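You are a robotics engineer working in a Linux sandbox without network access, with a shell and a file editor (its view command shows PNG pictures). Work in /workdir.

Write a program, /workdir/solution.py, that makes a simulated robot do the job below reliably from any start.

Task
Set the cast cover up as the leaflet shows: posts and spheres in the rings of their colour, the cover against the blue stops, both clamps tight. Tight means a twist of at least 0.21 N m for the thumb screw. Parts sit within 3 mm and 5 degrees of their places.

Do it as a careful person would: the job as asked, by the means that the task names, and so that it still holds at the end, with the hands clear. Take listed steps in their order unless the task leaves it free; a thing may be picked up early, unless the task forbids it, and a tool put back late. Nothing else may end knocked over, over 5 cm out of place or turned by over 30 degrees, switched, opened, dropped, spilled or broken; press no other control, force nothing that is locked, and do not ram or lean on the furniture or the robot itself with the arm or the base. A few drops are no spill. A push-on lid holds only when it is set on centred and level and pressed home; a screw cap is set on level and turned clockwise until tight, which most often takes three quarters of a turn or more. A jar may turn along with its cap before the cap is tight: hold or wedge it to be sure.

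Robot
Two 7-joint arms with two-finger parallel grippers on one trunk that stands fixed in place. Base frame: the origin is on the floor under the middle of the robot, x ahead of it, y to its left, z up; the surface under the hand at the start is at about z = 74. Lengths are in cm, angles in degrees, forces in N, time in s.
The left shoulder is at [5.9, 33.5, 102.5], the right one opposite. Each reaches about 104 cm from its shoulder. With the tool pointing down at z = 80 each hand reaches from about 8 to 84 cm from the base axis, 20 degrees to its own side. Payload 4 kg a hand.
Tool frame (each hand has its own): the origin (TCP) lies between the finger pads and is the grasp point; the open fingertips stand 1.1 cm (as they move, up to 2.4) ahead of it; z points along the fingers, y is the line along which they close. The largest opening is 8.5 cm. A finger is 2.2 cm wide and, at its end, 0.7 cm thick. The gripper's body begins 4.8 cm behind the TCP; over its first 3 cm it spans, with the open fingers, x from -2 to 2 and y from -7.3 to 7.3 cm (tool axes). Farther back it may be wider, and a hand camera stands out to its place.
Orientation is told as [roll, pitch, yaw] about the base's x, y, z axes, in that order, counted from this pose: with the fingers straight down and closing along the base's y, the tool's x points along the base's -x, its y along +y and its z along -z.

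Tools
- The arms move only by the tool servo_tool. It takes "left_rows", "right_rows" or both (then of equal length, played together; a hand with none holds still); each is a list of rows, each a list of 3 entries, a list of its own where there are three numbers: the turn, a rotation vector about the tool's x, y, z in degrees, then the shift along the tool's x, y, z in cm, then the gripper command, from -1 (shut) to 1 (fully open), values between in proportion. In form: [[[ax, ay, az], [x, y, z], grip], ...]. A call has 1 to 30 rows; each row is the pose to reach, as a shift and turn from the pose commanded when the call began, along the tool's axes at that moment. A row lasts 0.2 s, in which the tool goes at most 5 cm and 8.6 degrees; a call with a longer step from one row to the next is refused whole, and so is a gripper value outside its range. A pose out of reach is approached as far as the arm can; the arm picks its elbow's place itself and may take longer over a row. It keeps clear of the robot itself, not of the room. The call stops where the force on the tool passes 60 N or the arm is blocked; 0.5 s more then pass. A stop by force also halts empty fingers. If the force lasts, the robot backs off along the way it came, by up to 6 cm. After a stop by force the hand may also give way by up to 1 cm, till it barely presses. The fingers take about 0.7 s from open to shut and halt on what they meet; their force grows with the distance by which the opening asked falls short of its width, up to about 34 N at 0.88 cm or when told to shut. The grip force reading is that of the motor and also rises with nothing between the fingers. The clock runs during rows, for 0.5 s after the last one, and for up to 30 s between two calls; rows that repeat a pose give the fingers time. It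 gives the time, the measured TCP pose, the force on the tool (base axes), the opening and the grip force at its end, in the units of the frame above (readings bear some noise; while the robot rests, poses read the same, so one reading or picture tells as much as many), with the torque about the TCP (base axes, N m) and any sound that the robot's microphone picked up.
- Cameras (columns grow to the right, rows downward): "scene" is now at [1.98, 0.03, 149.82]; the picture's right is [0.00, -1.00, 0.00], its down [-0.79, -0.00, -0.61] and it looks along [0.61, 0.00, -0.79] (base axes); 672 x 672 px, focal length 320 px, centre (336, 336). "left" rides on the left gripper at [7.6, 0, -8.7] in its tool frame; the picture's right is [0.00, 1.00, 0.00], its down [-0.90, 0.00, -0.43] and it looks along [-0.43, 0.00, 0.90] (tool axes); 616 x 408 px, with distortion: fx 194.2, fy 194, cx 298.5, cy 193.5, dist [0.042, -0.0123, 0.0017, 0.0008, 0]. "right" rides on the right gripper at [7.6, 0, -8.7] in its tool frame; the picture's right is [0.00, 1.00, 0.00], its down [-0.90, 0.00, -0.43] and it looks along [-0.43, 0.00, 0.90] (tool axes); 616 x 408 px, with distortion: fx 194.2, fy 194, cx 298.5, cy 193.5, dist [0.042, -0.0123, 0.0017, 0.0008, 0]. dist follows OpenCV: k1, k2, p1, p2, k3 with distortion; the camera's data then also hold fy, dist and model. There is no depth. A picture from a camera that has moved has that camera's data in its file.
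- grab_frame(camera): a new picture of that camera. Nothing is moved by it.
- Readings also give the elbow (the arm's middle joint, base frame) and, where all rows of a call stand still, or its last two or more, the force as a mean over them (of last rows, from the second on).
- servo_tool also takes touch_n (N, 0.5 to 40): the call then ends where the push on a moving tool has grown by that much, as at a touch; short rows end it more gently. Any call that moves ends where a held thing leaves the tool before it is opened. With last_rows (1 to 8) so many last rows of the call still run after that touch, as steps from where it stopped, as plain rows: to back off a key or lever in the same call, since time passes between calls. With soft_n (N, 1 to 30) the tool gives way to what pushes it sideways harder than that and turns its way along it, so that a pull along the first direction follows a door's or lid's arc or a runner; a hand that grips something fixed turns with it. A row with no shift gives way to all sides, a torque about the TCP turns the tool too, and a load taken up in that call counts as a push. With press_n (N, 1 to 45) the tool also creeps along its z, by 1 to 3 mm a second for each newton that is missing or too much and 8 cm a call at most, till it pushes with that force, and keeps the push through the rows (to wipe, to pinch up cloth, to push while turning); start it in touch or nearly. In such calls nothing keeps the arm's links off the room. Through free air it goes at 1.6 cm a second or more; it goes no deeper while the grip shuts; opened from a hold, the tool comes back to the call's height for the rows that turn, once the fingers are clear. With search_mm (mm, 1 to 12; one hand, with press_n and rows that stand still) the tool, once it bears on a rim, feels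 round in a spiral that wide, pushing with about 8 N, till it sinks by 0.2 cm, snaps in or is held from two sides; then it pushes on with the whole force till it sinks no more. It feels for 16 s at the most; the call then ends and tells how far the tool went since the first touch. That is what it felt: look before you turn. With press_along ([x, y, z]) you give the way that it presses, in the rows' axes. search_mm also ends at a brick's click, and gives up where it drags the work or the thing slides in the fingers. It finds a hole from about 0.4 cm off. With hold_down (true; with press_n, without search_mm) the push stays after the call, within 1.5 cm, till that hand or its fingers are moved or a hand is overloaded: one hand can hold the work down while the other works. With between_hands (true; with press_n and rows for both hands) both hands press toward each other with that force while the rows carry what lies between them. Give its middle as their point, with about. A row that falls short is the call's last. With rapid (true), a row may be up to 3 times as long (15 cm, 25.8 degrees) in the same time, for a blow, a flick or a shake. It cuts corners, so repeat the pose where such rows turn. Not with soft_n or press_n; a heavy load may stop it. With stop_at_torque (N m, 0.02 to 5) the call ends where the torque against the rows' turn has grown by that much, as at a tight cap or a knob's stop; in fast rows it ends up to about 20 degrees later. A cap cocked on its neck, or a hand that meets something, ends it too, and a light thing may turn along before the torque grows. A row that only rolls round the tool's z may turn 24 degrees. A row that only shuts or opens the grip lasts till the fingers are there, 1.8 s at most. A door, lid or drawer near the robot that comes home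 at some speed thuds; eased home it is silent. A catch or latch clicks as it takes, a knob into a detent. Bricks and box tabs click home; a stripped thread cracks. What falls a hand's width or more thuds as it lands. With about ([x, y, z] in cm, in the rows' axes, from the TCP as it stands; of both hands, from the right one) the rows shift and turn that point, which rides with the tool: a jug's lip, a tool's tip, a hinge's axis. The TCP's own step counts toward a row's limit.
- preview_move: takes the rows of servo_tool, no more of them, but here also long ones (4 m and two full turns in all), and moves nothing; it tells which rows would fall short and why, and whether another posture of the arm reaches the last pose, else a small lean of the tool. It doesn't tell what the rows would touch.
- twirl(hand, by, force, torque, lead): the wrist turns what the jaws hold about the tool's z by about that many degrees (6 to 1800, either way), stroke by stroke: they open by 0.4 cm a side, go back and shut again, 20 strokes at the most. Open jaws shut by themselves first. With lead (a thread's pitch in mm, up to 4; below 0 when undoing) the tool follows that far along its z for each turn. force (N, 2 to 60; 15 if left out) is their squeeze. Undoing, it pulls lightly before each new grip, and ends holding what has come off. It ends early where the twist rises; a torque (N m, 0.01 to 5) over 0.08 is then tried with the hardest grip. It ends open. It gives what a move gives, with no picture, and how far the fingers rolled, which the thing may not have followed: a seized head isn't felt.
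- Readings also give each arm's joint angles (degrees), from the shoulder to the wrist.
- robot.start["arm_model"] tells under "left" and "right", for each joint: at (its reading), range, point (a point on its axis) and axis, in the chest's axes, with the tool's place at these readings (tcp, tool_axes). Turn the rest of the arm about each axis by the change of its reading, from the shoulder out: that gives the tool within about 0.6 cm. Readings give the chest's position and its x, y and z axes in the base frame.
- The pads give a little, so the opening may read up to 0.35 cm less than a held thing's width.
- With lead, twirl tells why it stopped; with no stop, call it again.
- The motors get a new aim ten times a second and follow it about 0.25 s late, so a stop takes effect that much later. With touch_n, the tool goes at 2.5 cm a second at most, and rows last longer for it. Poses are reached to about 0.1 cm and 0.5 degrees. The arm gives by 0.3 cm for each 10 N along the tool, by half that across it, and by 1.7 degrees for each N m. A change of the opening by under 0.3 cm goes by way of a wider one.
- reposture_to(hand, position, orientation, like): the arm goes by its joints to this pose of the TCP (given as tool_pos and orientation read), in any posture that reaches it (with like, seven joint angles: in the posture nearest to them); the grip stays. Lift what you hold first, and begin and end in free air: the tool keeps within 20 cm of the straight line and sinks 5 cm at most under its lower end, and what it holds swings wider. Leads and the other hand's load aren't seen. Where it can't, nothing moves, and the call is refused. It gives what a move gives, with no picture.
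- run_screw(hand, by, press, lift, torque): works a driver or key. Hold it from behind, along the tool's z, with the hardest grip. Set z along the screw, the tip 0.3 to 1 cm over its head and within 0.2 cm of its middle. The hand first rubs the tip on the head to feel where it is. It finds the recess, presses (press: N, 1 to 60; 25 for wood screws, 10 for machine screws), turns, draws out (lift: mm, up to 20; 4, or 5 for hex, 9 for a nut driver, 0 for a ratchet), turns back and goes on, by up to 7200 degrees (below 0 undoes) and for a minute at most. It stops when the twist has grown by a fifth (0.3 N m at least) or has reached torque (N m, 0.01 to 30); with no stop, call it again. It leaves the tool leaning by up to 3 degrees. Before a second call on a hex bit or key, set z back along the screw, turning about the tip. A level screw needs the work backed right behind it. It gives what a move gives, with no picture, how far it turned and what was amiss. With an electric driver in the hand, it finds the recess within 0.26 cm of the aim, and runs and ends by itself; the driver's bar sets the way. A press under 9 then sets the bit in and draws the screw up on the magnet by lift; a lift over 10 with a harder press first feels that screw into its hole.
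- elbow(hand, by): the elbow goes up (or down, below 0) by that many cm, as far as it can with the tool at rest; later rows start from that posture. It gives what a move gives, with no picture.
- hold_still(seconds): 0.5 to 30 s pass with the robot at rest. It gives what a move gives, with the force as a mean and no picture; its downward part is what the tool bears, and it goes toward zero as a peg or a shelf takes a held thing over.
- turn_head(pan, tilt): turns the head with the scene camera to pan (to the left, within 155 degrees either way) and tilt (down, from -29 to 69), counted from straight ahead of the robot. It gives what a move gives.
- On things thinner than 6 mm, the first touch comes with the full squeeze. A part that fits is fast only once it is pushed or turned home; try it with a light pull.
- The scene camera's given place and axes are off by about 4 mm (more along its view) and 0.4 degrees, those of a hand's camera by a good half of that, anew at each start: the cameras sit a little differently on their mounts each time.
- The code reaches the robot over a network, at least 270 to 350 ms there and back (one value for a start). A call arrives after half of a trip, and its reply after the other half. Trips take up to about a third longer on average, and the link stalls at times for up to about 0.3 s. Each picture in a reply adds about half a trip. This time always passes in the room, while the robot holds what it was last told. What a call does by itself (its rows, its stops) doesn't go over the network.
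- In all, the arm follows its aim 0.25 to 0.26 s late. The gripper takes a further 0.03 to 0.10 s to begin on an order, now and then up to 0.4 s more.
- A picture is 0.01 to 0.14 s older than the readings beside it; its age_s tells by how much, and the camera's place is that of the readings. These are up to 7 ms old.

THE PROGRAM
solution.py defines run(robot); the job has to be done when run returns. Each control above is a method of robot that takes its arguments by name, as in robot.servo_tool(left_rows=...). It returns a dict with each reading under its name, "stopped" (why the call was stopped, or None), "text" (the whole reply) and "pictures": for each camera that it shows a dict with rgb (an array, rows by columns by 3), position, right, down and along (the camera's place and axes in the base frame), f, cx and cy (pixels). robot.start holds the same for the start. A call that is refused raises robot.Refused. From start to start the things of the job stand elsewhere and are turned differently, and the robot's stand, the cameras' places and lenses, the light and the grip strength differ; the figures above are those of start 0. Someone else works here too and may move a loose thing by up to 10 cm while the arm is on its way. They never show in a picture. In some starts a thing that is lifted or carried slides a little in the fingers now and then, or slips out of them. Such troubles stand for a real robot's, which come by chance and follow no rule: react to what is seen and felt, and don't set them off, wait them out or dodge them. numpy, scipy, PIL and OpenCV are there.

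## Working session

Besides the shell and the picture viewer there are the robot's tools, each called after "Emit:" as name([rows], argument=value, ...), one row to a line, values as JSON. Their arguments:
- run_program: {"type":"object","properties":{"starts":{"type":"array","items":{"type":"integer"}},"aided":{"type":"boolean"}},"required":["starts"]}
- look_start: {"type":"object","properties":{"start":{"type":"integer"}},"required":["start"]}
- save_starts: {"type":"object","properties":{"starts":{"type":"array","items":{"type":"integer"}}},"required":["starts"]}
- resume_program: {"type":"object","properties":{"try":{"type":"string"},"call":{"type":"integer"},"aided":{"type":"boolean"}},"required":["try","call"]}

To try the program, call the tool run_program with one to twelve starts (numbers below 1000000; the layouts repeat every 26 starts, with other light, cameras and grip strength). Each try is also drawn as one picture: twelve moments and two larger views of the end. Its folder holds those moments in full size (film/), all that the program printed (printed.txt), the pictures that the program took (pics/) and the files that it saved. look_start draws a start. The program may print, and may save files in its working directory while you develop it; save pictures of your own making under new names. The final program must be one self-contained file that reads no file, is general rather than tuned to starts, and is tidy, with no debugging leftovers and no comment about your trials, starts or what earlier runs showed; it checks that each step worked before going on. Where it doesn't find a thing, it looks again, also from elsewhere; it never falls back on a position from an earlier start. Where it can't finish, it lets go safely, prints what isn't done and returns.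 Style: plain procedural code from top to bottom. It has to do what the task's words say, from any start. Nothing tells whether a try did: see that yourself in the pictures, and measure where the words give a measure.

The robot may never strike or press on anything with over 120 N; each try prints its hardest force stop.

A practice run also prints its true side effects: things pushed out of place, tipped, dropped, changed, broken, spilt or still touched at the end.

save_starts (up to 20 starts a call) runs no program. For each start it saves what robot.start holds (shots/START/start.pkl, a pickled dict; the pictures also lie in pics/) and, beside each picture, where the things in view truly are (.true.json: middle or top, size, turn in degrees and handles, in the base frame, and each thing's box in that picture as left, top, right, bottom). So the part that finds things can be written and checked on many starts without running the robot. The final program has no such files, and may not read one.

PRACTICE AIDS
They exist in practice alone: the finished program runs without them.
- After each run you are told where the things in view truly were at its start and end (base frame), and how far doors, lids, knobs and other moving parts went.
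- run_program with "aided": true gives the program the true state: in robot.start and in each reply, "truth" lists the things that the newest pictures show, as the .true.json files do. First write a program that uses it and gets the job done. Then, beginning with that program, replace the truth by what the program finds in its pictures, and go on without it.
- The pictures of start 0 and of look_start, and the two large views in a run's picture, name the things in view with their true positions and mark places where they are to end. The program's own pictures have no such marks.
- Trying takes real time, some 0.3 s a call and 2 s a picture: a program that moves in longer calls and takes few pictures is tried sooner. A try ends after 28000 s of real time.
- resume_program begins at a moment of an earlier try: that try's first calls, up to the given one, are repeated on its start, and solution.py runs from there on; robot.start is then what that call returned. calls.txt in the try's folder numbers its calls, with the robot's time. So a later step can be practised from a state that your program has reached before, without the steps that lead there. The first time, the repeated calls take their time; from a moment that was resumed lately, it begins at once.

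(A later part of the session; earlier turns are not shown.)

```bash
cd /workdir; ls; cat mk.sh; wc -l src/*; cat src/a_base.py src/b_models.py
```

```text
PL.pkl
__pycache__
alls.pkl
cal.py
dev.py
dv.py
e2.py
ed.py
lib0.py
m1.py
m2.py
mk.sh
mont.py
old
p.py
pf.py
pics
runs
sheet.py
shots
solution.py
src
start0
t1.py
t10.py
t11.py
t2.py
t3.py
t4.py
t5.py
t6.py
t7.py
t8.py
t9.py
v
#!/bin/bash
cd /workdir
if [ "$1" = final ]; then cat src/[a-w]*.py > solution.py; else cat src/[a-x]*.py > solution.py; fi
python -m py_compile solution.py && wc -l solution.py
   68 src/a_base.py
  168 src/b_models.py
  109 src/c1_views.py
  212 src/c2_render.py
  267 src/c3_find.py
   83 src/d_motion.py
  204 src/e_plan.py
  128 src/f_choose.py
  166 src/g_travel.py
  307 src/h_handle.py
   92 src/x_debug.py
 1804 total
"""Sets the cast cover up on the fixture plate, step by step as the leaflet shows.

Both hand cameras survey the table and are calibrated on the plate's rings. Every thing is a set
of convex pieces whose outline is fitted to the pictures. Grasps are searched against a height map
of those pieces, a held part is measured by both cameras, and each part is looked at once it is set.
Lengths are in cm and angles in degrees; a pose is a 4 x 4 matrix.
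"""
from functools import cache
from itertools import product

import cv2
import numpy as np
from numpy.linalg import inv, norm
from scipy.ndimage import gaussian_filter
from scipy.optimize import least_squares
from scipy.spatial import ConvexHull, cKDTree
from scipy.spatial.transform import Rotation

HANDS = ('left', 'right')
SIDE = {'left': 1, 'right': -1}
OTHER = {'left': 'right', 'right': 'left'}
X, Y, Z = np.eye(3)
PITCH = 4.0
PLATE_THICKNESS = 1.6
RINGS = {'white': [(2, 3), (2, -3), (-2, 3), (-2, -3)], 'blue': [(-1, 2), (2, 1), (2, -1)],
         'gold': [(-1, 1), (1, 1), (0, -1)], 'red': [(0, 3), (0, -3)]}
CAMERA_IN_TOOL = np.array([7.6, 0, -8.7])
UPPER_ARM, FOREARM, WRIST = 42.1, 31.4, 31.0
FULL_OPENING = 8.5

S = {}  # what is known during a run: the robot, its last readings, the things and the pictures


# ---------------------------------------------------------------- poses

def unit(v):
    return v / (norm(v, axis=-1, keepdims=True) + 1e-12)


def shift(*p):
    pose = np.eye(4)
    pose[:3, 3] = np.ravel(p)
    return pose


def turn(rotation_vector):
    pose = np.eye(4)
    pose[:3, :3] = cv2.Rodrigues(np.radians(np.asarray(rotation_vector, float)))[0]
    return pose


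def turn_of(pose):
    return Rotation.from_matrix(pose[..., :3, :3]).as_rotvec(degrees=True)


def swing(a, b):
    """The smallest rotation vector that takes the direction a to b."""
    axis = np.cross(a, b)
    return unit(axis if norm(axis) > 1e-9 else np.cross(a, X + 0.3 * Y)) * np.degrees(np.arctan2(norm(axis), a @ b))


def apply(pose, points):
    return np.asarray(points, float) @ pose[:3, :3].T + pose[:3, 3]


def pointing_down(yaw, lean=0):
    """A tool orientation; a positive lean points the fingers toward the camera's side."""
    return turn(Z * yaw) @ turn(Y * (180 + lean))


# ---------------------------------------------------------------- the things, as convex pieces

# Log brightness against the table, red against blue, green against both: their means and spreads.
COLOURS = {
    'table': ((-0.03, 0.149, -0.011), (0.16, 0.012, 0.005)),
    'plate': ((-0.82, -0.042, 0.022), (0.2, 0.018, 0.008)),
    'white': ((0.24, 0.008, 0.003), (0.14, 0.014, 0.005)),
    'cast': ((-0.1, -0.02, 0.011), (0.16, 0.014, 0.006)),
    'steel': ((-0.05, -0.008, 0.012), (0.28, 0.025, 0.008)),
    'black': ((-1.2, -0.015, 0.015), (0.38, 0.03, 0.01)),
    'gold': ((-0.45, 0.56, -0.095), (0.3, 0.1, 0.025)),
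    'blue': ((-0.62, -0.42, 0.095), (0.25, 0.09, 0.022)),
    'red': ((-0.7, 0.51, 0.32), (0.32, 0.08, 0.055)),
    'hole': ((-0.9, 0.02, 0.003), (0.45, 0.035, 0.01)),
    'void': ((-1.5, 0.3, 0.1), (0.45, 0.25, 0.15)),
    'shade': ((-0.45, 0.062, 0.0), (0.33, 0.03, 0.006)),
    'mirror': ((-0.5, 0.02, 0.006), (0.35, 0.035, 0.009)),
    'mirrored table': ((-0.37, 0.108, -0.005), (0.18, 0.018, 0.006)),
    'print': ((-0.3, 0.0, 0.01), (0.6, 0.1, 0.04)),
    'room': ((-0.3, 0.0, 0.01), (0.6, 0.1, 0.04)),
    'robot': ((0, 0, 0), (1, 1, 1)),
}
MATERIAL = {name: i for i, name in enumerate(COLOURS)}
COLOUR_MEANS, COLOUR_SPREADS = np.array(list(COLOURS.values()), np.float32).transpose(1, 0, 2)
COLOUR_PEAKS = -np.log(COLOUR_SPREADS).sum(1)
SHINY = MATERIAL['steel'], MATERIAL['mirror']
TABLE_TINT = np.float32([1.12, 1.0, 0.82])


def piece(points, material):
    points = np.array(points, float)
    planes = np.unique(ConvexHull(points).equations.round(5), axis=0)
    return {'points': points, 'planes': planes, 'material': MATERIAL[material]}


def box(xs, ys, zs, material):
    return piece([(x, y, z) for x in xs for y in ys for z in zs], material)


def rod(radius, zs, material, x=0, y=0, chamfer=0.0):
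    profile = [(radius, zs[0]), (radius, zs[1] - chamfer)] + [(radius - chamfer, zs[1])] * (chamfer > 0)
    return piece([(x + r * np.cos(a), y + r * np.sin(a), z) for a in np.radians(np.arange(0, 360, 18)) for r, z in profile], material)


def directions(count):
    """Unit vectors spread evenly over all directions."""
    z, angles = np.linspace(-1, 1, count), 2.39996 * np.arange(count)
    return np.c_[np.sqrt(1 - z * z) * np.cos(angles), np.sqrt(1 - z * z) * np.sin(angles), z]


def block(xs, ys, height):
    return [box(xs, ys, (0, height - 0.05), 'shade'), box(xs, ys, (height - 0.05, height), 'white')]


def rack(half_depth, height, holes):
    return [*block((-half_depth, half_depth), (-7.8, 7.8), height),
            *[rod(0.55, (z - 0.1, z + 0.01), 'hole', x, y) for x, y, z in holes]]


HOLES = {
    'plate': [(i * PITCH, j * PITCH, 0) for i in range(-2, 3) for j in range(-3, 4)],
    'post rack': [(x, y, 2.0) for x in (-5.2, 0, 5.2) for y in (-5.2, 0, 5.2)],
    'sphere rack': [(x, y, 2.0) for x in (-2.6, 2.6) for y in (-5.2, 0, 5.2)],
    'strap rest': [(x, -6.0, 3.4) for x in (-2.8, 2.8)],
}
SCREW_REACH = 4.0  # from a strap's heel hole to its screw hole

# A round part has its axis along z and its origin at the shoulder on which it sits.
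MODELS = {
    'standoff': [rod(1.0, (0, 2.5), 'gold', chamfer=0.1), rod(0.5, (-1.3, 0), 'gold'), rod(0.33, (2.4, 2.51), 'void')],
    'button': [rod(0.8, (0, 0.95), 'mirror'), rod(0.8, (0.95, 1.25), 'steel', chamfer=0.25), rod(0.3, (-0.85, 0), 'mirror')],
    'post': [rod(1.0, (0, 4.95), 'blue', chamfer=0.25), rod(0.5, (-1.3, 0), 'blue')],
    'pillar': [rod(1.0, (0, 4.4), 'red'), rod(0.5, (-1.3, 0), 'red'), rod(0.3, (4.4, 5.2), 'red')],
    'sphere': [piece(1.265 * directions(70) + 4.05 * Z, 'white'), rod(0.8, (0, 1.1), 'mirror', chamfer=0.15),
               rod(0.35, (1.1, 2.9), 'mirror'), rod(0.5, (-1.3, 0), 'mirror')],
    'screw': [rod(1.5, (0.9, 2.3), 'black'), rod(0.75, (0, 0.9), 'black'), rod(0.39, (-4.6, 0), 'mirror'),
              rod(0.3, (-6.4, -4.6), 'mirror')],
    'strap': [box((-1.2, 6.9), (-1, 1), (0, 1.2), 'red'), box((6.9, 8.2), (-1, 1), (0, 1.2), 'black'),
              *[rod(radius, zs, 'void', x) for radius, x in ((0.36, 0), (0.48, SCREW_REACH)) for zs in ((-0.01, 0.05), (1.15, 1.21))]],
    'cover': [box((-6.2, 6.2), (-6.8, 6.8), (0, 0.55), 'cast'), rod(2.0, (0.55, 3.5), 'cast', -0.8, -0.2),
              rod(1.15, (0.55, 1.7), 'cast', 4.1, -2.45), rod(1.2, (3.4, 3.51), 'hole', -0.8, -0.2),
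              *[rod(0.33, (0.45, 0.56), 'hole', x, y) for x in (-5, 5) for y in (-5.6, 5.6)],
              *[piece([(x, y + d, z) for x, y, z in ((-0.8, -0.2, 0.55), (-0.8, -0.2, 2.4), (*end, 0.55)) for d in (-0.15, 0.15)], 'cast')
                for end in ((5, 1.8), (-5.4, 1.5), (-5, -3.1))]],
    'post rack': rack(7.8, 2.0, HOLES['post rack']),
    'sphere rack': rack(5.5, 2.0, HOLES['sphere rack']),
    'strap rest': [*rack(5.5, 0.7, HOLES['strap rest']), *block((-5.5, 5.5), (-7.8, -4.2), 3.4),
                   *block((-5, 5), (-1.6, -0.6), 1.6), *block((-5, 5), (5.55, 6.55), 1.6)],
    'leaflet': [piece([(x + d, y, z) for x, z in ((0, 0), (11.2, 28)) for d in (0, 0.3) for y in (-21, 21)], 'white'),
                piece([(x + d, y, z) for x, z in ((0.1, 0.4), (11, 27.5)) for d in (-0.1, 0) for y in (-20.5, 20.5)], 'room'),
                piece([(x, y, z) for x, z in ((0.5, 0), (11.5, 27.5), (16, 0)) for y in (-21, 21)], 'room')],
    'plate': [box((-10.4, 10.4), (-14.4, 14.4), (-PLATE_THICKNESS, 0), 'plate'),
              *[box((-1.1, 1.1), (s * 14.4, s * 16.6), (-1.6, -1.2), 'plate') for s in (-1, 1)],
              *[rod(0.5, (-1.2, -0.9), 'steel', 0, s * 15.5) for s in (-1, 1)],
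              *[rod(1.4, (-0.1, 0.01), 'print', i * PITCH, j * PITCH) for holes in RINGS.values() for i, j in holes],
              *[rod(0.9, (-0.1, 0.01), 'print', 0, s * 2 * PITCH) for s in (-1, 1)],
              box((-10.1, -9), (-13, 13), (-0.1, 0.01), 'print'), box((-9, 9), (13.2, 14.1), (-0.1, 0.01), 'print')],
}
LYING_TILT = {'sphere': 83.5, 'screw': 81.5}  # the other round parts lie level
COUNTS = {'standoff': 3, 'button': 3, 'post': 3, 'cover': 1, 'pillar': 2, 'strap': 2, 'screw': 2, 'sphere': 4}
ROUND = ('standoff', 'button', 'post', 'pillar', 'screw', 'sphere')
FIXTURES = ('leaflet', 'post rack', 'sphere rack', 'strap rest')


def in_rings(colour, height=0.0):
    return [shift(i * PITCH, j * PITCH, height) for i, j in RINGS[colour]]


# The leaflet's steps in their order, with the places of the parts in the plate's frame.
PLACES = {
    'standoff': in_rings('gold'),
    'button': in_rings('gold', 2.5),
    'post': in_rings('blue'),
    'cover': [shift(0.8, 0.2, 3.75)],
    'pillar': in_rings('red'),
    'strap': [place @ turn(Z * yaw) for place, yaw in zip(in_rings('red', 4.4), (-90, 90))],
    'screw': [shift(0, side * 2 * PITCH, 5.6) for side in (1, -1)],
    'sphere': in_rings('white'),
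}


def fingertip(opening):
    """How far the fingertips stand ahead of the TCP."""
    return np.sqrt(5.7 ** 2 - (opening / 2 - 0.55) ** 2) - 3.3


def hand_pieces(opening):
    """The gripper and wrist in the tool frame: first the four pieces of the pads, then the rest."""
    w, t = opening / 2, fingertip(opening)
    links = [piece([(x, s * y, z) for x in (-1.95, 1.95)
                    for y, z in ((w + 0.3, t - 5), (w + 3.3, t - 5), (6.4 + w / 4, -6.5), (6.4 + w / 4, -9.5), (0, -9.5))], 'robot')
             for s in (-1, 1)]
    return [*[box((-1.1, 1.1), (s * w, s * (w + 0.75)), (t - 3.8, t), 'robot') for s in (-1, 1)],
            *[box((-1.1, 1.1), (s * w, s * (w + 1.35)), (t - 3.8, t - 0.75), 'robot') for s in (-1, 1)],
            *[box((-1.4, 1.4), (s * w, s * (w + 3.3)), (t - 5.3, t - 3.8), 'robot') for s in (-1, 1)], *links,
            box((-2.2, 2.2), (-3.8, 3.8), (-10, -4.8), 'robot'), rod(3.9, (-14, -8.5), 'robot'), rod(4.7, (-36, -14), 'robot'),
            box((-5.5, 0), (-1.5, 1.5), (-11.8, -8.1), 'robot'), box((0, 8.3), (-4.5, 4.5), (-17, -14), 'robot'),
            box((3, 10), (-1.4, 1.4), (-11.3, -8.2), 'robot')]


def solids(kind):
    return [part for part in MODELS[kind] if part['material'] not in (MATERIAL['void'], MATERIAL['hole'])]


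def corners(thing):
    return apply(thing['pose'], np.vstack([p['points'] for p in MODELS[thing['kind']]]))


def centre(thing):
    return corners(thing).mean(0)


def cast(part, pose, origin, rays, shine=False):
    """How far along each ray from the origin the convex piece is entered; infinite where it is missed.

    With shine, also tells which rays the piece mirrors upward.
    """
    normals = part['planes'][:, :3] @ pose[:3, :3].T
    room = normals @ (pose[:3, 3] - origin) - part['planes'][:, 3] + 1e-9
    nearness = normals / room[:, None] @ rays.reshape(-1, 3).T
    enter, leave = nearness[room < 0].min(0, initial=1), nearness[room >= 0].max(0, initial=0)
    distance = np.where(enter > leave, 1 / np.maximum(enter, 1e-12), np.inf).reshape(rays.shape[:-1])
    if not shine:
        return distance
    faces = normals[np.where(room[:, None] < 0, nearness, np.inf).argmin(0)].reshape(rays.shape)
    return distance, rays[..., 2] > 2 * (rays * faces).sum(-1) * faces[..., 2] - 0.1
```

```bash
cd /workdir; cat src/c1_views.py src/c2_render.py
```

```text
# ---------------------------------------------------------------- pictures and calibration

def make_view(name, picture):
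    """An undistorted picture with its camera, and the places of both hands at that moment."""
    lens = np.array([[picture['f'], 0, picture['cx']], [0, picture.get('fy', picture['f']), picture['cy']], [0, 0, 1.0]])
    rgb = np.asarray(picture['rgb'], np.float32)
    maps = cv2.initUndistortRectifyMap(lens, np.array(picture.get('dist', [0] * 5), float), None, lens, rgb.shape[1::-1], cv2.CV_32F)
    given = shift(picture['position'])
    axes = np.array([picture['right'], picture['down'], picture['along']], float).T
    given[:3, :3] = Rotation.from_matrix(axes).as_matrix()
    rgb = cv2.remap(rgb, *maps, cv2.INTER_CUBIC, borderMode=cv2.BORDER_REPLICATE).clip(0, 255)
    return {'name': name, 'lens': lens, 'given': given, 'pose': given @ S['mounts'][name], 'rgb': rgb,
            'blind': cv2.remap(np.zeros(rgb.shape[:2], np.uint8), *maps, cv2.INTER_NEAREST, borderValue=1) > 0,
            'hands': [(tool(hand), S['now'][hand + '_width']) for hand in HANDS]}


def project(view, points):
    local = (points - view['pose'][:3, 3]) @ view['pose'][:3, :3]
    return local[..., :2] / np.maximum(local[..., 2:], 0.5) * np.diag(view['lens'])[:2] + view['lens'][:2, 2]


def sample(image, pixels, outside=0.0):
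    """The image's values at these pixels, given as rows by columns by 2."""
    return cv2.remap(image, pixels.astype(np.float32), None, cv2.INTER_LINEAR, borderValue=(outside,) * 4)


def level_grid(xs, ys, z):
    return np.stack(np.meshgrid(xs, ys, [z], indexing='ij'), -1)[:, :, 0]


def ring_contrasts(image):
    red, green, blue = image.transpose(2, 0, 1)
    return {'white': image.min(2), 'blue': blue - red, 'gold': green - blue, 'red': red - green}


def ring_template(half, cell, width):
    return np.exp(-((np.hypot(*np.mgrid[-half:half + 1, -half:half + 1]) * cell - 1.18) / width) ** 2).astype(np.float32)


def find_plate(views):
    """The plate's rough x, y, z and yaw, from the pattern of its coloured rings, or None."""
    cell, kernel = 0.3, np.ones((5, 5))
    grid = level_grid(np.arange(20, 90, cell), np.arange(-50, 50, cell), 75.6)
    template = ring_template(7, cell, 0.25)
    response = dict.fromkeys(RINGS, 0)
    for view in views:
        image = sample(view['rgb'], project(view, grid), 120)
        dark = np.clip((115 - cv2.morphologyEx(image.mean(2), cv2.MORPH_OPEN, kernel)) / 25, 0, 1)
        for colour, contrast in ring_contrasts(image).items():
            lines = np.clip(cv2.morphologyEx(contrast, cv2.MORPH_TOPHAT, kernel) / 50, 0, 1) * dark
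            response[colour] += cv2.filter2D(lines, -1, template / template.sum())
    best, place = 3, None
    for yaw in range(-45, 46):
        total = 0
        for colour, holes in RINGS.items():
            for i, j in holes:
                dx, dy, _ = apply(turn(Z * yaw), [i, j, 0]) * PITCH / cell
                total += cv2.warpAffine(response[colour], np.float32([[1, 0, -dy], [0, 1, -dx]]), grid.shape[1::-1])
        if total.max() > best:
            best, place = total.max(), np.r_[grid[np.unravel_index(total.argmax(), total.shape)], yaw]
    return place


def measure_rings(view, plate):
    """The rings that the view shows clearly: their places on the plate and in the picture."""
    cell, found = 0.05, []
    template = ring_template(32, cell, 0.2)
    patch = level_grid(np.arange(-45, 46) * cell, np.arange(-45, 46) * cell, 0)
    for colour, holes in RINGS.items():
        for i, j in holes:
            centre = apply(plate, [i * PITCH, j * PITCH, 0])
            pixels = project(view, centre + patch)
            if unit(view['pose'][:3, 3] - centre)[2] < 0.5 or pixels.min() < 0 or (pixels >= view['rgb'].shape[1::-1]).any():
                continue
            match = cv2.matchTemplate(ring_contrasts(sample(view['rgb'], pixels))[colour], template, cv2.TM_CCOEFF_NORMED)
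            a, b = np.unravel_index(match.argmax(), match.shape)
            if match[a, b] > 0.85 and min(a, b) > 0 and max(a, b) < len(match) - 1:
                offset = np.array([a + peak(*match[a - 1:a + 2, b]), b + peak(*match[a, b - 1:b + 2])]) - 13
                found.append([i * PITCH, j * PITCH, 0, *project(view, centre + np.r_[offset * cell, 0])])
    return np.array(found).reshape(-1, 5)


def peak(before, top, after):
    return 0.5 * (before - after) / np.minimum(before - 2 * top + after, -1e-9)


def calibrate(views, place):
    """Finds the plate and how the hand cameras sit on their mounts; returns the plate's pose, or None."""
    def set_poses(x):
        for hand, error in zip(HANDS, x[4:].reshape(2, 6)):
            S['mounts'][hand] = shift(error[:3]) @ turn(error[3:])
        for view in views:
            view['pose'] = view['given'] @ S['mounts'][view['name']]
        return shift(x[:3]) @ turn(Z * x[3])

    def residuals(x):
        plate = set_poses(x)
        errors = [(project(view, apply(plate, found[:, :3])) - found[:, 3:]).ravel() for view, found in zip(views, rings)]
        return np.r_[np.concatenate(errors) / 0.25, x[4:] / 0.3]

    x = np.r_[place, np.zeros(12)]
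    for _ in range(3):
        plate = set_poses(x)
        rings = [measure_rings(view, plate) for view in views]
        x = least_squares(residuals, x, loss='soft_l1').x
    counts = [sum(len(found) for view, found in zip(views, rings) if view['name'] == hand) for hand in HANDS]
    return set_poses(x) if min(counts) >= 12 else None


# ---------------------------------------------------------------- comparing things with pictures

def rays_through(view, pixels):
    flat = (pixels - view['lens'][:2, 2]) / np.diag(view['lens'])[:2]
    return np.concatenate([flat, np.ones_like(flat[..., :1])], -1) @ view['pose'][:3, :3].T


def window_rays(view, window):
    right, down, ahead = (view['pose'][:3, :3] @ inv(view['lens'])).T
    return np.arange(window[0].start, window[0].stop)[:, None, None] * down + (np.arange(window[1].start, window[1].stop)[:, None] * right + ahead)


def draw(view, pieces, pose):
    """For each piece in view: its window in the picture, its depth there and its material."""
    layers = []
    for part in pieces:
        points = apply(pose, part['points'])
        if ((points - view['pose'][:3, 3]) @ view['pose'][:3, 2]).max() < 3:
            continue
        pixels = project(view, points)
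        low = np.maximum(np.floor(pixels.min(0)), 0).astype(int)
        high = np.minimum(np.ceil(pixels.max(0)) + 1, view['rgb'].shape[1::-1]).astype(int)
        if (low < high).all():
            window = np.s_[low[1]:high[1], low[0]:high[0]]
            if part['material'] in SHINY:
                distance, upward = cast(part, pose, view['pose'][:3, 3], window_rays(view, window), shine=True)
                layers.append((window, distance, np.where(upward, *SHINY)))
            else:
                distance = cast(part, pose, view['pose'][:3, 3], window_rays(view, window))
                layers.append((window, distance, np.broadcast_to(part['material'], distance.shape)))
    return layers


def paint(depth, materials, layers):
    for window, distance, material in layers:
        nearer = distance < depth[window]
        depth[window][nearer] = distance[nearer]
        materials[window][nearer] = material[nearer]


def prepare(view):
    """Adds the bare table and the hands as the view must show them, and its colours relative to the table's."""
    rays = window_rays(view, tuple(slice(0, n) for n in view['rgb'].shape[:2]))
    depth = ((S['table'] - view['pose'][2, 3]) / np.minimum(rays[..., 2], -1e-3)).astype(np.float32)
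    ground = apply(inv(S['plate']), view['pose'][:3, 3] + rays * depth[..., None])[..., :2]
    on_table = ((ground > S['edges'][0]) & (ground < S['edges'][1])).all(-1)
    materials = np.where(on_table, MATERIAL['table'], MATERIAL['room']).astype(np.uint8)
    for hand, (pose, opening) in zip(HANDS, view['hands']):
        paint(depth, materials, draw(view, hand_pieces(opening)[:-3 if hand == view['name'] else None], pose))
    depth[view['blind']], materials[view['blind']] = 0, MATERIAL['robot']
    hands = cv2.dilate((materials == MATERIAL['robot']).astype(np.uint8), np.ones((5, 5))) > 0
    depth[hands] = cv2.erode(depth, np.ones((5, 5)))[hands]
    materials[hands] = MATERIAL['robot']
    red, green, blue = view['rgb'].transpose(2, 0, 1)
    tan = (materials == MATERIAL['table']) & (green > 80) & (red > 1.17 * blue) & (red < 2.2 * blue)
    if tan.sum() > 2000:
        S['tan'][view['name']] = np.median(view['rgb'][tan], axis=0)
    view['light'] = view['rgb'] / S['tan'][view['name']] * TABLE_TINT
    red, green, blue = cv2.GaussianBlur(view['light'], None, 0.6).transpose(2, 0, 1) + np.float32(0.05)
    view['colour'] = np.dstack([np.log((red + green + blue) / 3.09), (red - blue) / (red + blue),
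                                (red + blue - 2 * green) / (red + blue + 2 * green)])
    view['other'] = np.max([likelihood(view['colour'], MATERIAL[name]) - 5 for name in ('print', 'gold', 'red')], axis=0)
    view['bare'], view['layers'], view['slope'] = (depth, materials), {}, np.float32(rays[..., 2])
    return view


def likelihood(colours, material):
    """The log likelihood of the colours under the material; the table may lie in shadow."""
    light, warmth, tint = ((colours[..., i] - COLOUR_MEANS[:, i][material]) / COLOUR_SPREADS[:, i][material] for i in range(3))
    light = np.where((material == MATERIAL['table']) & (light < 0), 0.35 * light, light)
    return COLOUR_PEAKS[material] - 4 * np.log1p((light * light + warmth * warmth + tint * tint) / 5)


def likeness(colours, material):
    """As likelihood, but steel that mirrors the ground may look like the table or the plate."""
    plain, mirror = likelihood(colours, material), material == MATERIAL['mirror']
    if not np.any(mirror):
        return plain
    mirrored = np.maximum(likelihood(colours, MATERIAL['mirrored table']), likelihood(colours, MATERIAL['black']) - 1)
    return np.where(mirror, np.maximum(plain, mirrored), plain)


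def backdrop(view, things):
    """What the view should show with these things in it: depth, materials, and where materials meet."""
    depth, materials = (image.copy() for image in view['bare'])
    for thing in things:
        key = thing['kind'], thing['pose'].tobytes()
        if key not in view['layers']:
            view['layers'][key] = draw(view, MODELS[thing['kind']], thing['pose'])
        paint(depth, materials, view['layers'][key])
    kernel = np.ones((3, 3))
    return {'view': view, 'depth': depth, 'materials': materials,
            'range': (cv2.erode(materials, kernel), cv2.dilate(materials, kernel))}


def evidence(back, where, material):
    """From -1 to 1: how much better the material explains these pixels than the backdrop does."""
    colours = back['view']['colour'][where]
    low, high = back['range'][0][where], back['range'][1][where]
    rival = np.maximum(likelihood(colours, low), likelihood(colours, high))
    odds = likeness(colours, material) - np.maximum(rival, back['view']['other'][where])
    odds = np.where(low == high, odds, np.minimum(odds, np.maximum(odds - 4, 0)))
    odds = np.where(high == MATERIAL['room'], np.minimum(odds, 0.3), odds)
    return np.where(high == MATERIAL['robot'], 0, np.tanh(odds / 3))


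def score(thing, backs):
    """The evidence for the thing summed over its silhouettes, and their area, both in square cm."""
    total = area = 0
    for back in backs:
        view = back['view']
        layers = draw(view, MODELS[thing['kind']], thing['pose'])
        for window, distance, material in layers:
            shown = (distance < back['depth'][window]) & (back['materials'][window] != MATERIAL['robot'])
            rows, columns = np.nonzero(shown)
            where, distance = (rows + window[0].start, columns + window[1].start), distance[shown]
            size = np.square(distance / view['lens'][0, 0]) * np.minimum(1, 30 / distance) ** 2
            for (down, across), other, _ in layers:
                inside = (where[0] >= down.start) & (where[0] < down.stop) & (where[1] >= across.start) & (where[1] < across.stop)
                size[inside] *= other[where[0][inside] - down.start, where[1][inside] - across.start] >= distance[inside]
            total += evidence(back, where, material[shown]) @ size
            area += size @ (material[shown] != back['materials'][where])
    return total, area


def outline(thing, back):
    """Points on the thing's visible outline: in space, in the picture, their outward normals and materials."""
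    view, pose, pieces = back['view'], thing['pose'], MODELS[thing['kind']]
    found = []
    for i, part in enumerate(pieces):
        points = apply(pose, part['points'])
        hull = cv2.convexHull(project(view, points).astype(np.float32), returnPoints=False)[:, 0]
        loop = points[np.r_[hull, hull[0]]]
        sides = np.diff(project(view, loop), axis=0)
        lengths = np.r_[0, np.cumsum(norm(sides, axis=1) + 1e-6)]
        places = np.interp(np.arange(1, lengths[-1], max(2, lengths[-1] / 150)), lengths, np.arange(len(loop)))
        side = places.astype(int)
        spots = loop[side] + (loop[side + 1] - loop[side]) * (places - side)[:, None]
        if part['material'] not in (MATERIAL['print'], MATERIAL['room']):
            found.append(np.c_[spots, unit(sides[side])[:, ::-1] * (1, -1), np.full((len(side), 2), (part['material'], i))])
    found = np.vstack(found)
    pixels, depth = project(view, found[:, :3]), (found[:, :3] - view['pose'][:3, 3]) @ view['pose'][:3, 2]
    keep = (depth > 4) & ((pixels > 3) & (pixels < np.array(view['rgb'].shape[1::-1]) - 4)).all(1)
    found, pixels, depth = found[keep], pixels[keep], depth[keep]
    where = tuple(pixels.round().astype(int).T[::-1])
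    keep = (back['depth'][where] > depth - 0.35) & (back['materials'][where] != MATERIAL['robot'])
    rays = rays_through(view, pixels + 1.2 * found[:, 3:5])
    beyond = np.full(len(rays), -1)
    for i, part in enumerate(pieces):
        distance = np.where(found[:, 6] == i, np.inf, cast(part, pose, view['pose'][:3, 3], rays))
        keep &= (distance > depth - 0.35) & (np.isinf(distance) | (found[:, 5] != part['material']))
        beyond[np.isfinite(distance)] = part['material']
    return found[keep, :3], pixels[keep], found[keep, 3:5], found[keep, 5].astype(int), beyond[keep]


def find_edges(back, pixels, normals, materials, beyond, span):
    """Along each normal: how many pixels off the real edge lies, and how clear it is, from 0 to 1."""
    view = back['view']
    steps = np.arange(-span - 3, span + 4)
    lines = (pixels[:, None] + normals[:, None] * steps[:, None]).clip(0, np.array(view['rgb'].shape[1::-1]) - 1)
    light, colours = np.sqrt(sample(view['light'], lines)), sample(view['colour'], lines)
    behind = back['materials'][tuple(np.moveaxis(lines.round().astype(int), -1, 0)[::-1])]
    clear = (behind != MATERIAL['robot'])[:, 3:-3]
    behind = np.where(beyond[:, None] < 0, behind, beyond[:, None])
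    rival = np.maximum(likelihood(colours, behind), likelihood(colours, MATERIAL['print']) - 1)
    own = likeness(colours, materials[:, None])
    own = np.where(materials[:, None] == MATERIAL['mirror'], np.maximum(own, likelihood(colours, MATERIAL['steel'])), own)
    own = 0.5 + 0.5 * np.tanh((own - rival) / 3)
    change = light[:, 3:-1] - light[:, 1:-3]
    slope = np.sqrt(np.square(change.mean(-1)) + 8 * change.var(-1))
    top = (slope[:, 1:-1] >= slope[:, :-2]) & (slope[:, 1:-1] >= slope[:, 2:])
    inner, outer = np.maximum(own[:, 1:-5], own[:, 2:-4]), np.minimum(own[:, 5:-1], own[:, 6:])
    sides = np.where(behind[:, 3:-3] == materials[:, None], 1.6 * inner, inner * (1 - 0.85 * outer))
    clarity = np.tanh(slope[:, 1:-1] / 0.08) * sides * top * clear
    rows, best = np.arange(len(lines)), (clarity / (1 + np.square(steps[3:-3] / span))).argmax(1)
    fine = peak(slope[rows, best], slope[rows, best + 1], slope[rows, best + 2]).clip(-0.5, 0.5)
    return steps[3:-3][best] + fine, clarity[rows, best]


def fit(thing, backs, freedom, spans=(6, 4, 3, 2, 2)):
    """Moves the thing until its outline lies on the pictures' edges.

    Each row of freedom is a shift and a turn about the thing's centre, of the size that may be expected.
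    Returns the moved thing, with the share of its outline that the pictures bear out.
    """
    thing, total = dict(thing), np.zeros(len(freedom))
    for span in spans:
        middle = centre(thing)
        normal_matrix, gradient, support, count = np.eye(len(freedom)), -total, 0, 0
        for back in backs:
            points, pixels, normals, materials, beyond = outline(thing, back)
            if len(points) < 4:
                continue
            offsets, clarity = find_edges(back, pixels, normals, materials, beyond, span)
            motion = freedom[:, None, :3] + np.cross(np.radians(freedom[:, None, 3:]), points - middle)
            slopes = ((project(back['view'], points + 1e-3 * motion) - pixels) * normals).sum(-1) * 1e3
            weights = clarity / (1 + np.square(offsets / (0.4 * span)))
            normal_matrix = normal_matrix + slopes * weights @ slopes.T
            gradient = gradient + slopes @ (weights * offsets)
            support, count = support + weights.sum(), count + len(points)
        step = np.linalg.solve(normal_matrix, gradient)
        total += step
        change = step @ freedom
        thing['pose'] = shift(middle + change[:3]) @ turn(change[3:]) @ shift(-middle) @ thing['pose']
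        thing['support'], thing['outline'] = support / (count + 10), count
    return thing


FREE = np.diag([1, 1, 1, 20, 20, 20.0])
FLAT = FREE[[0, 1, 5]]
```

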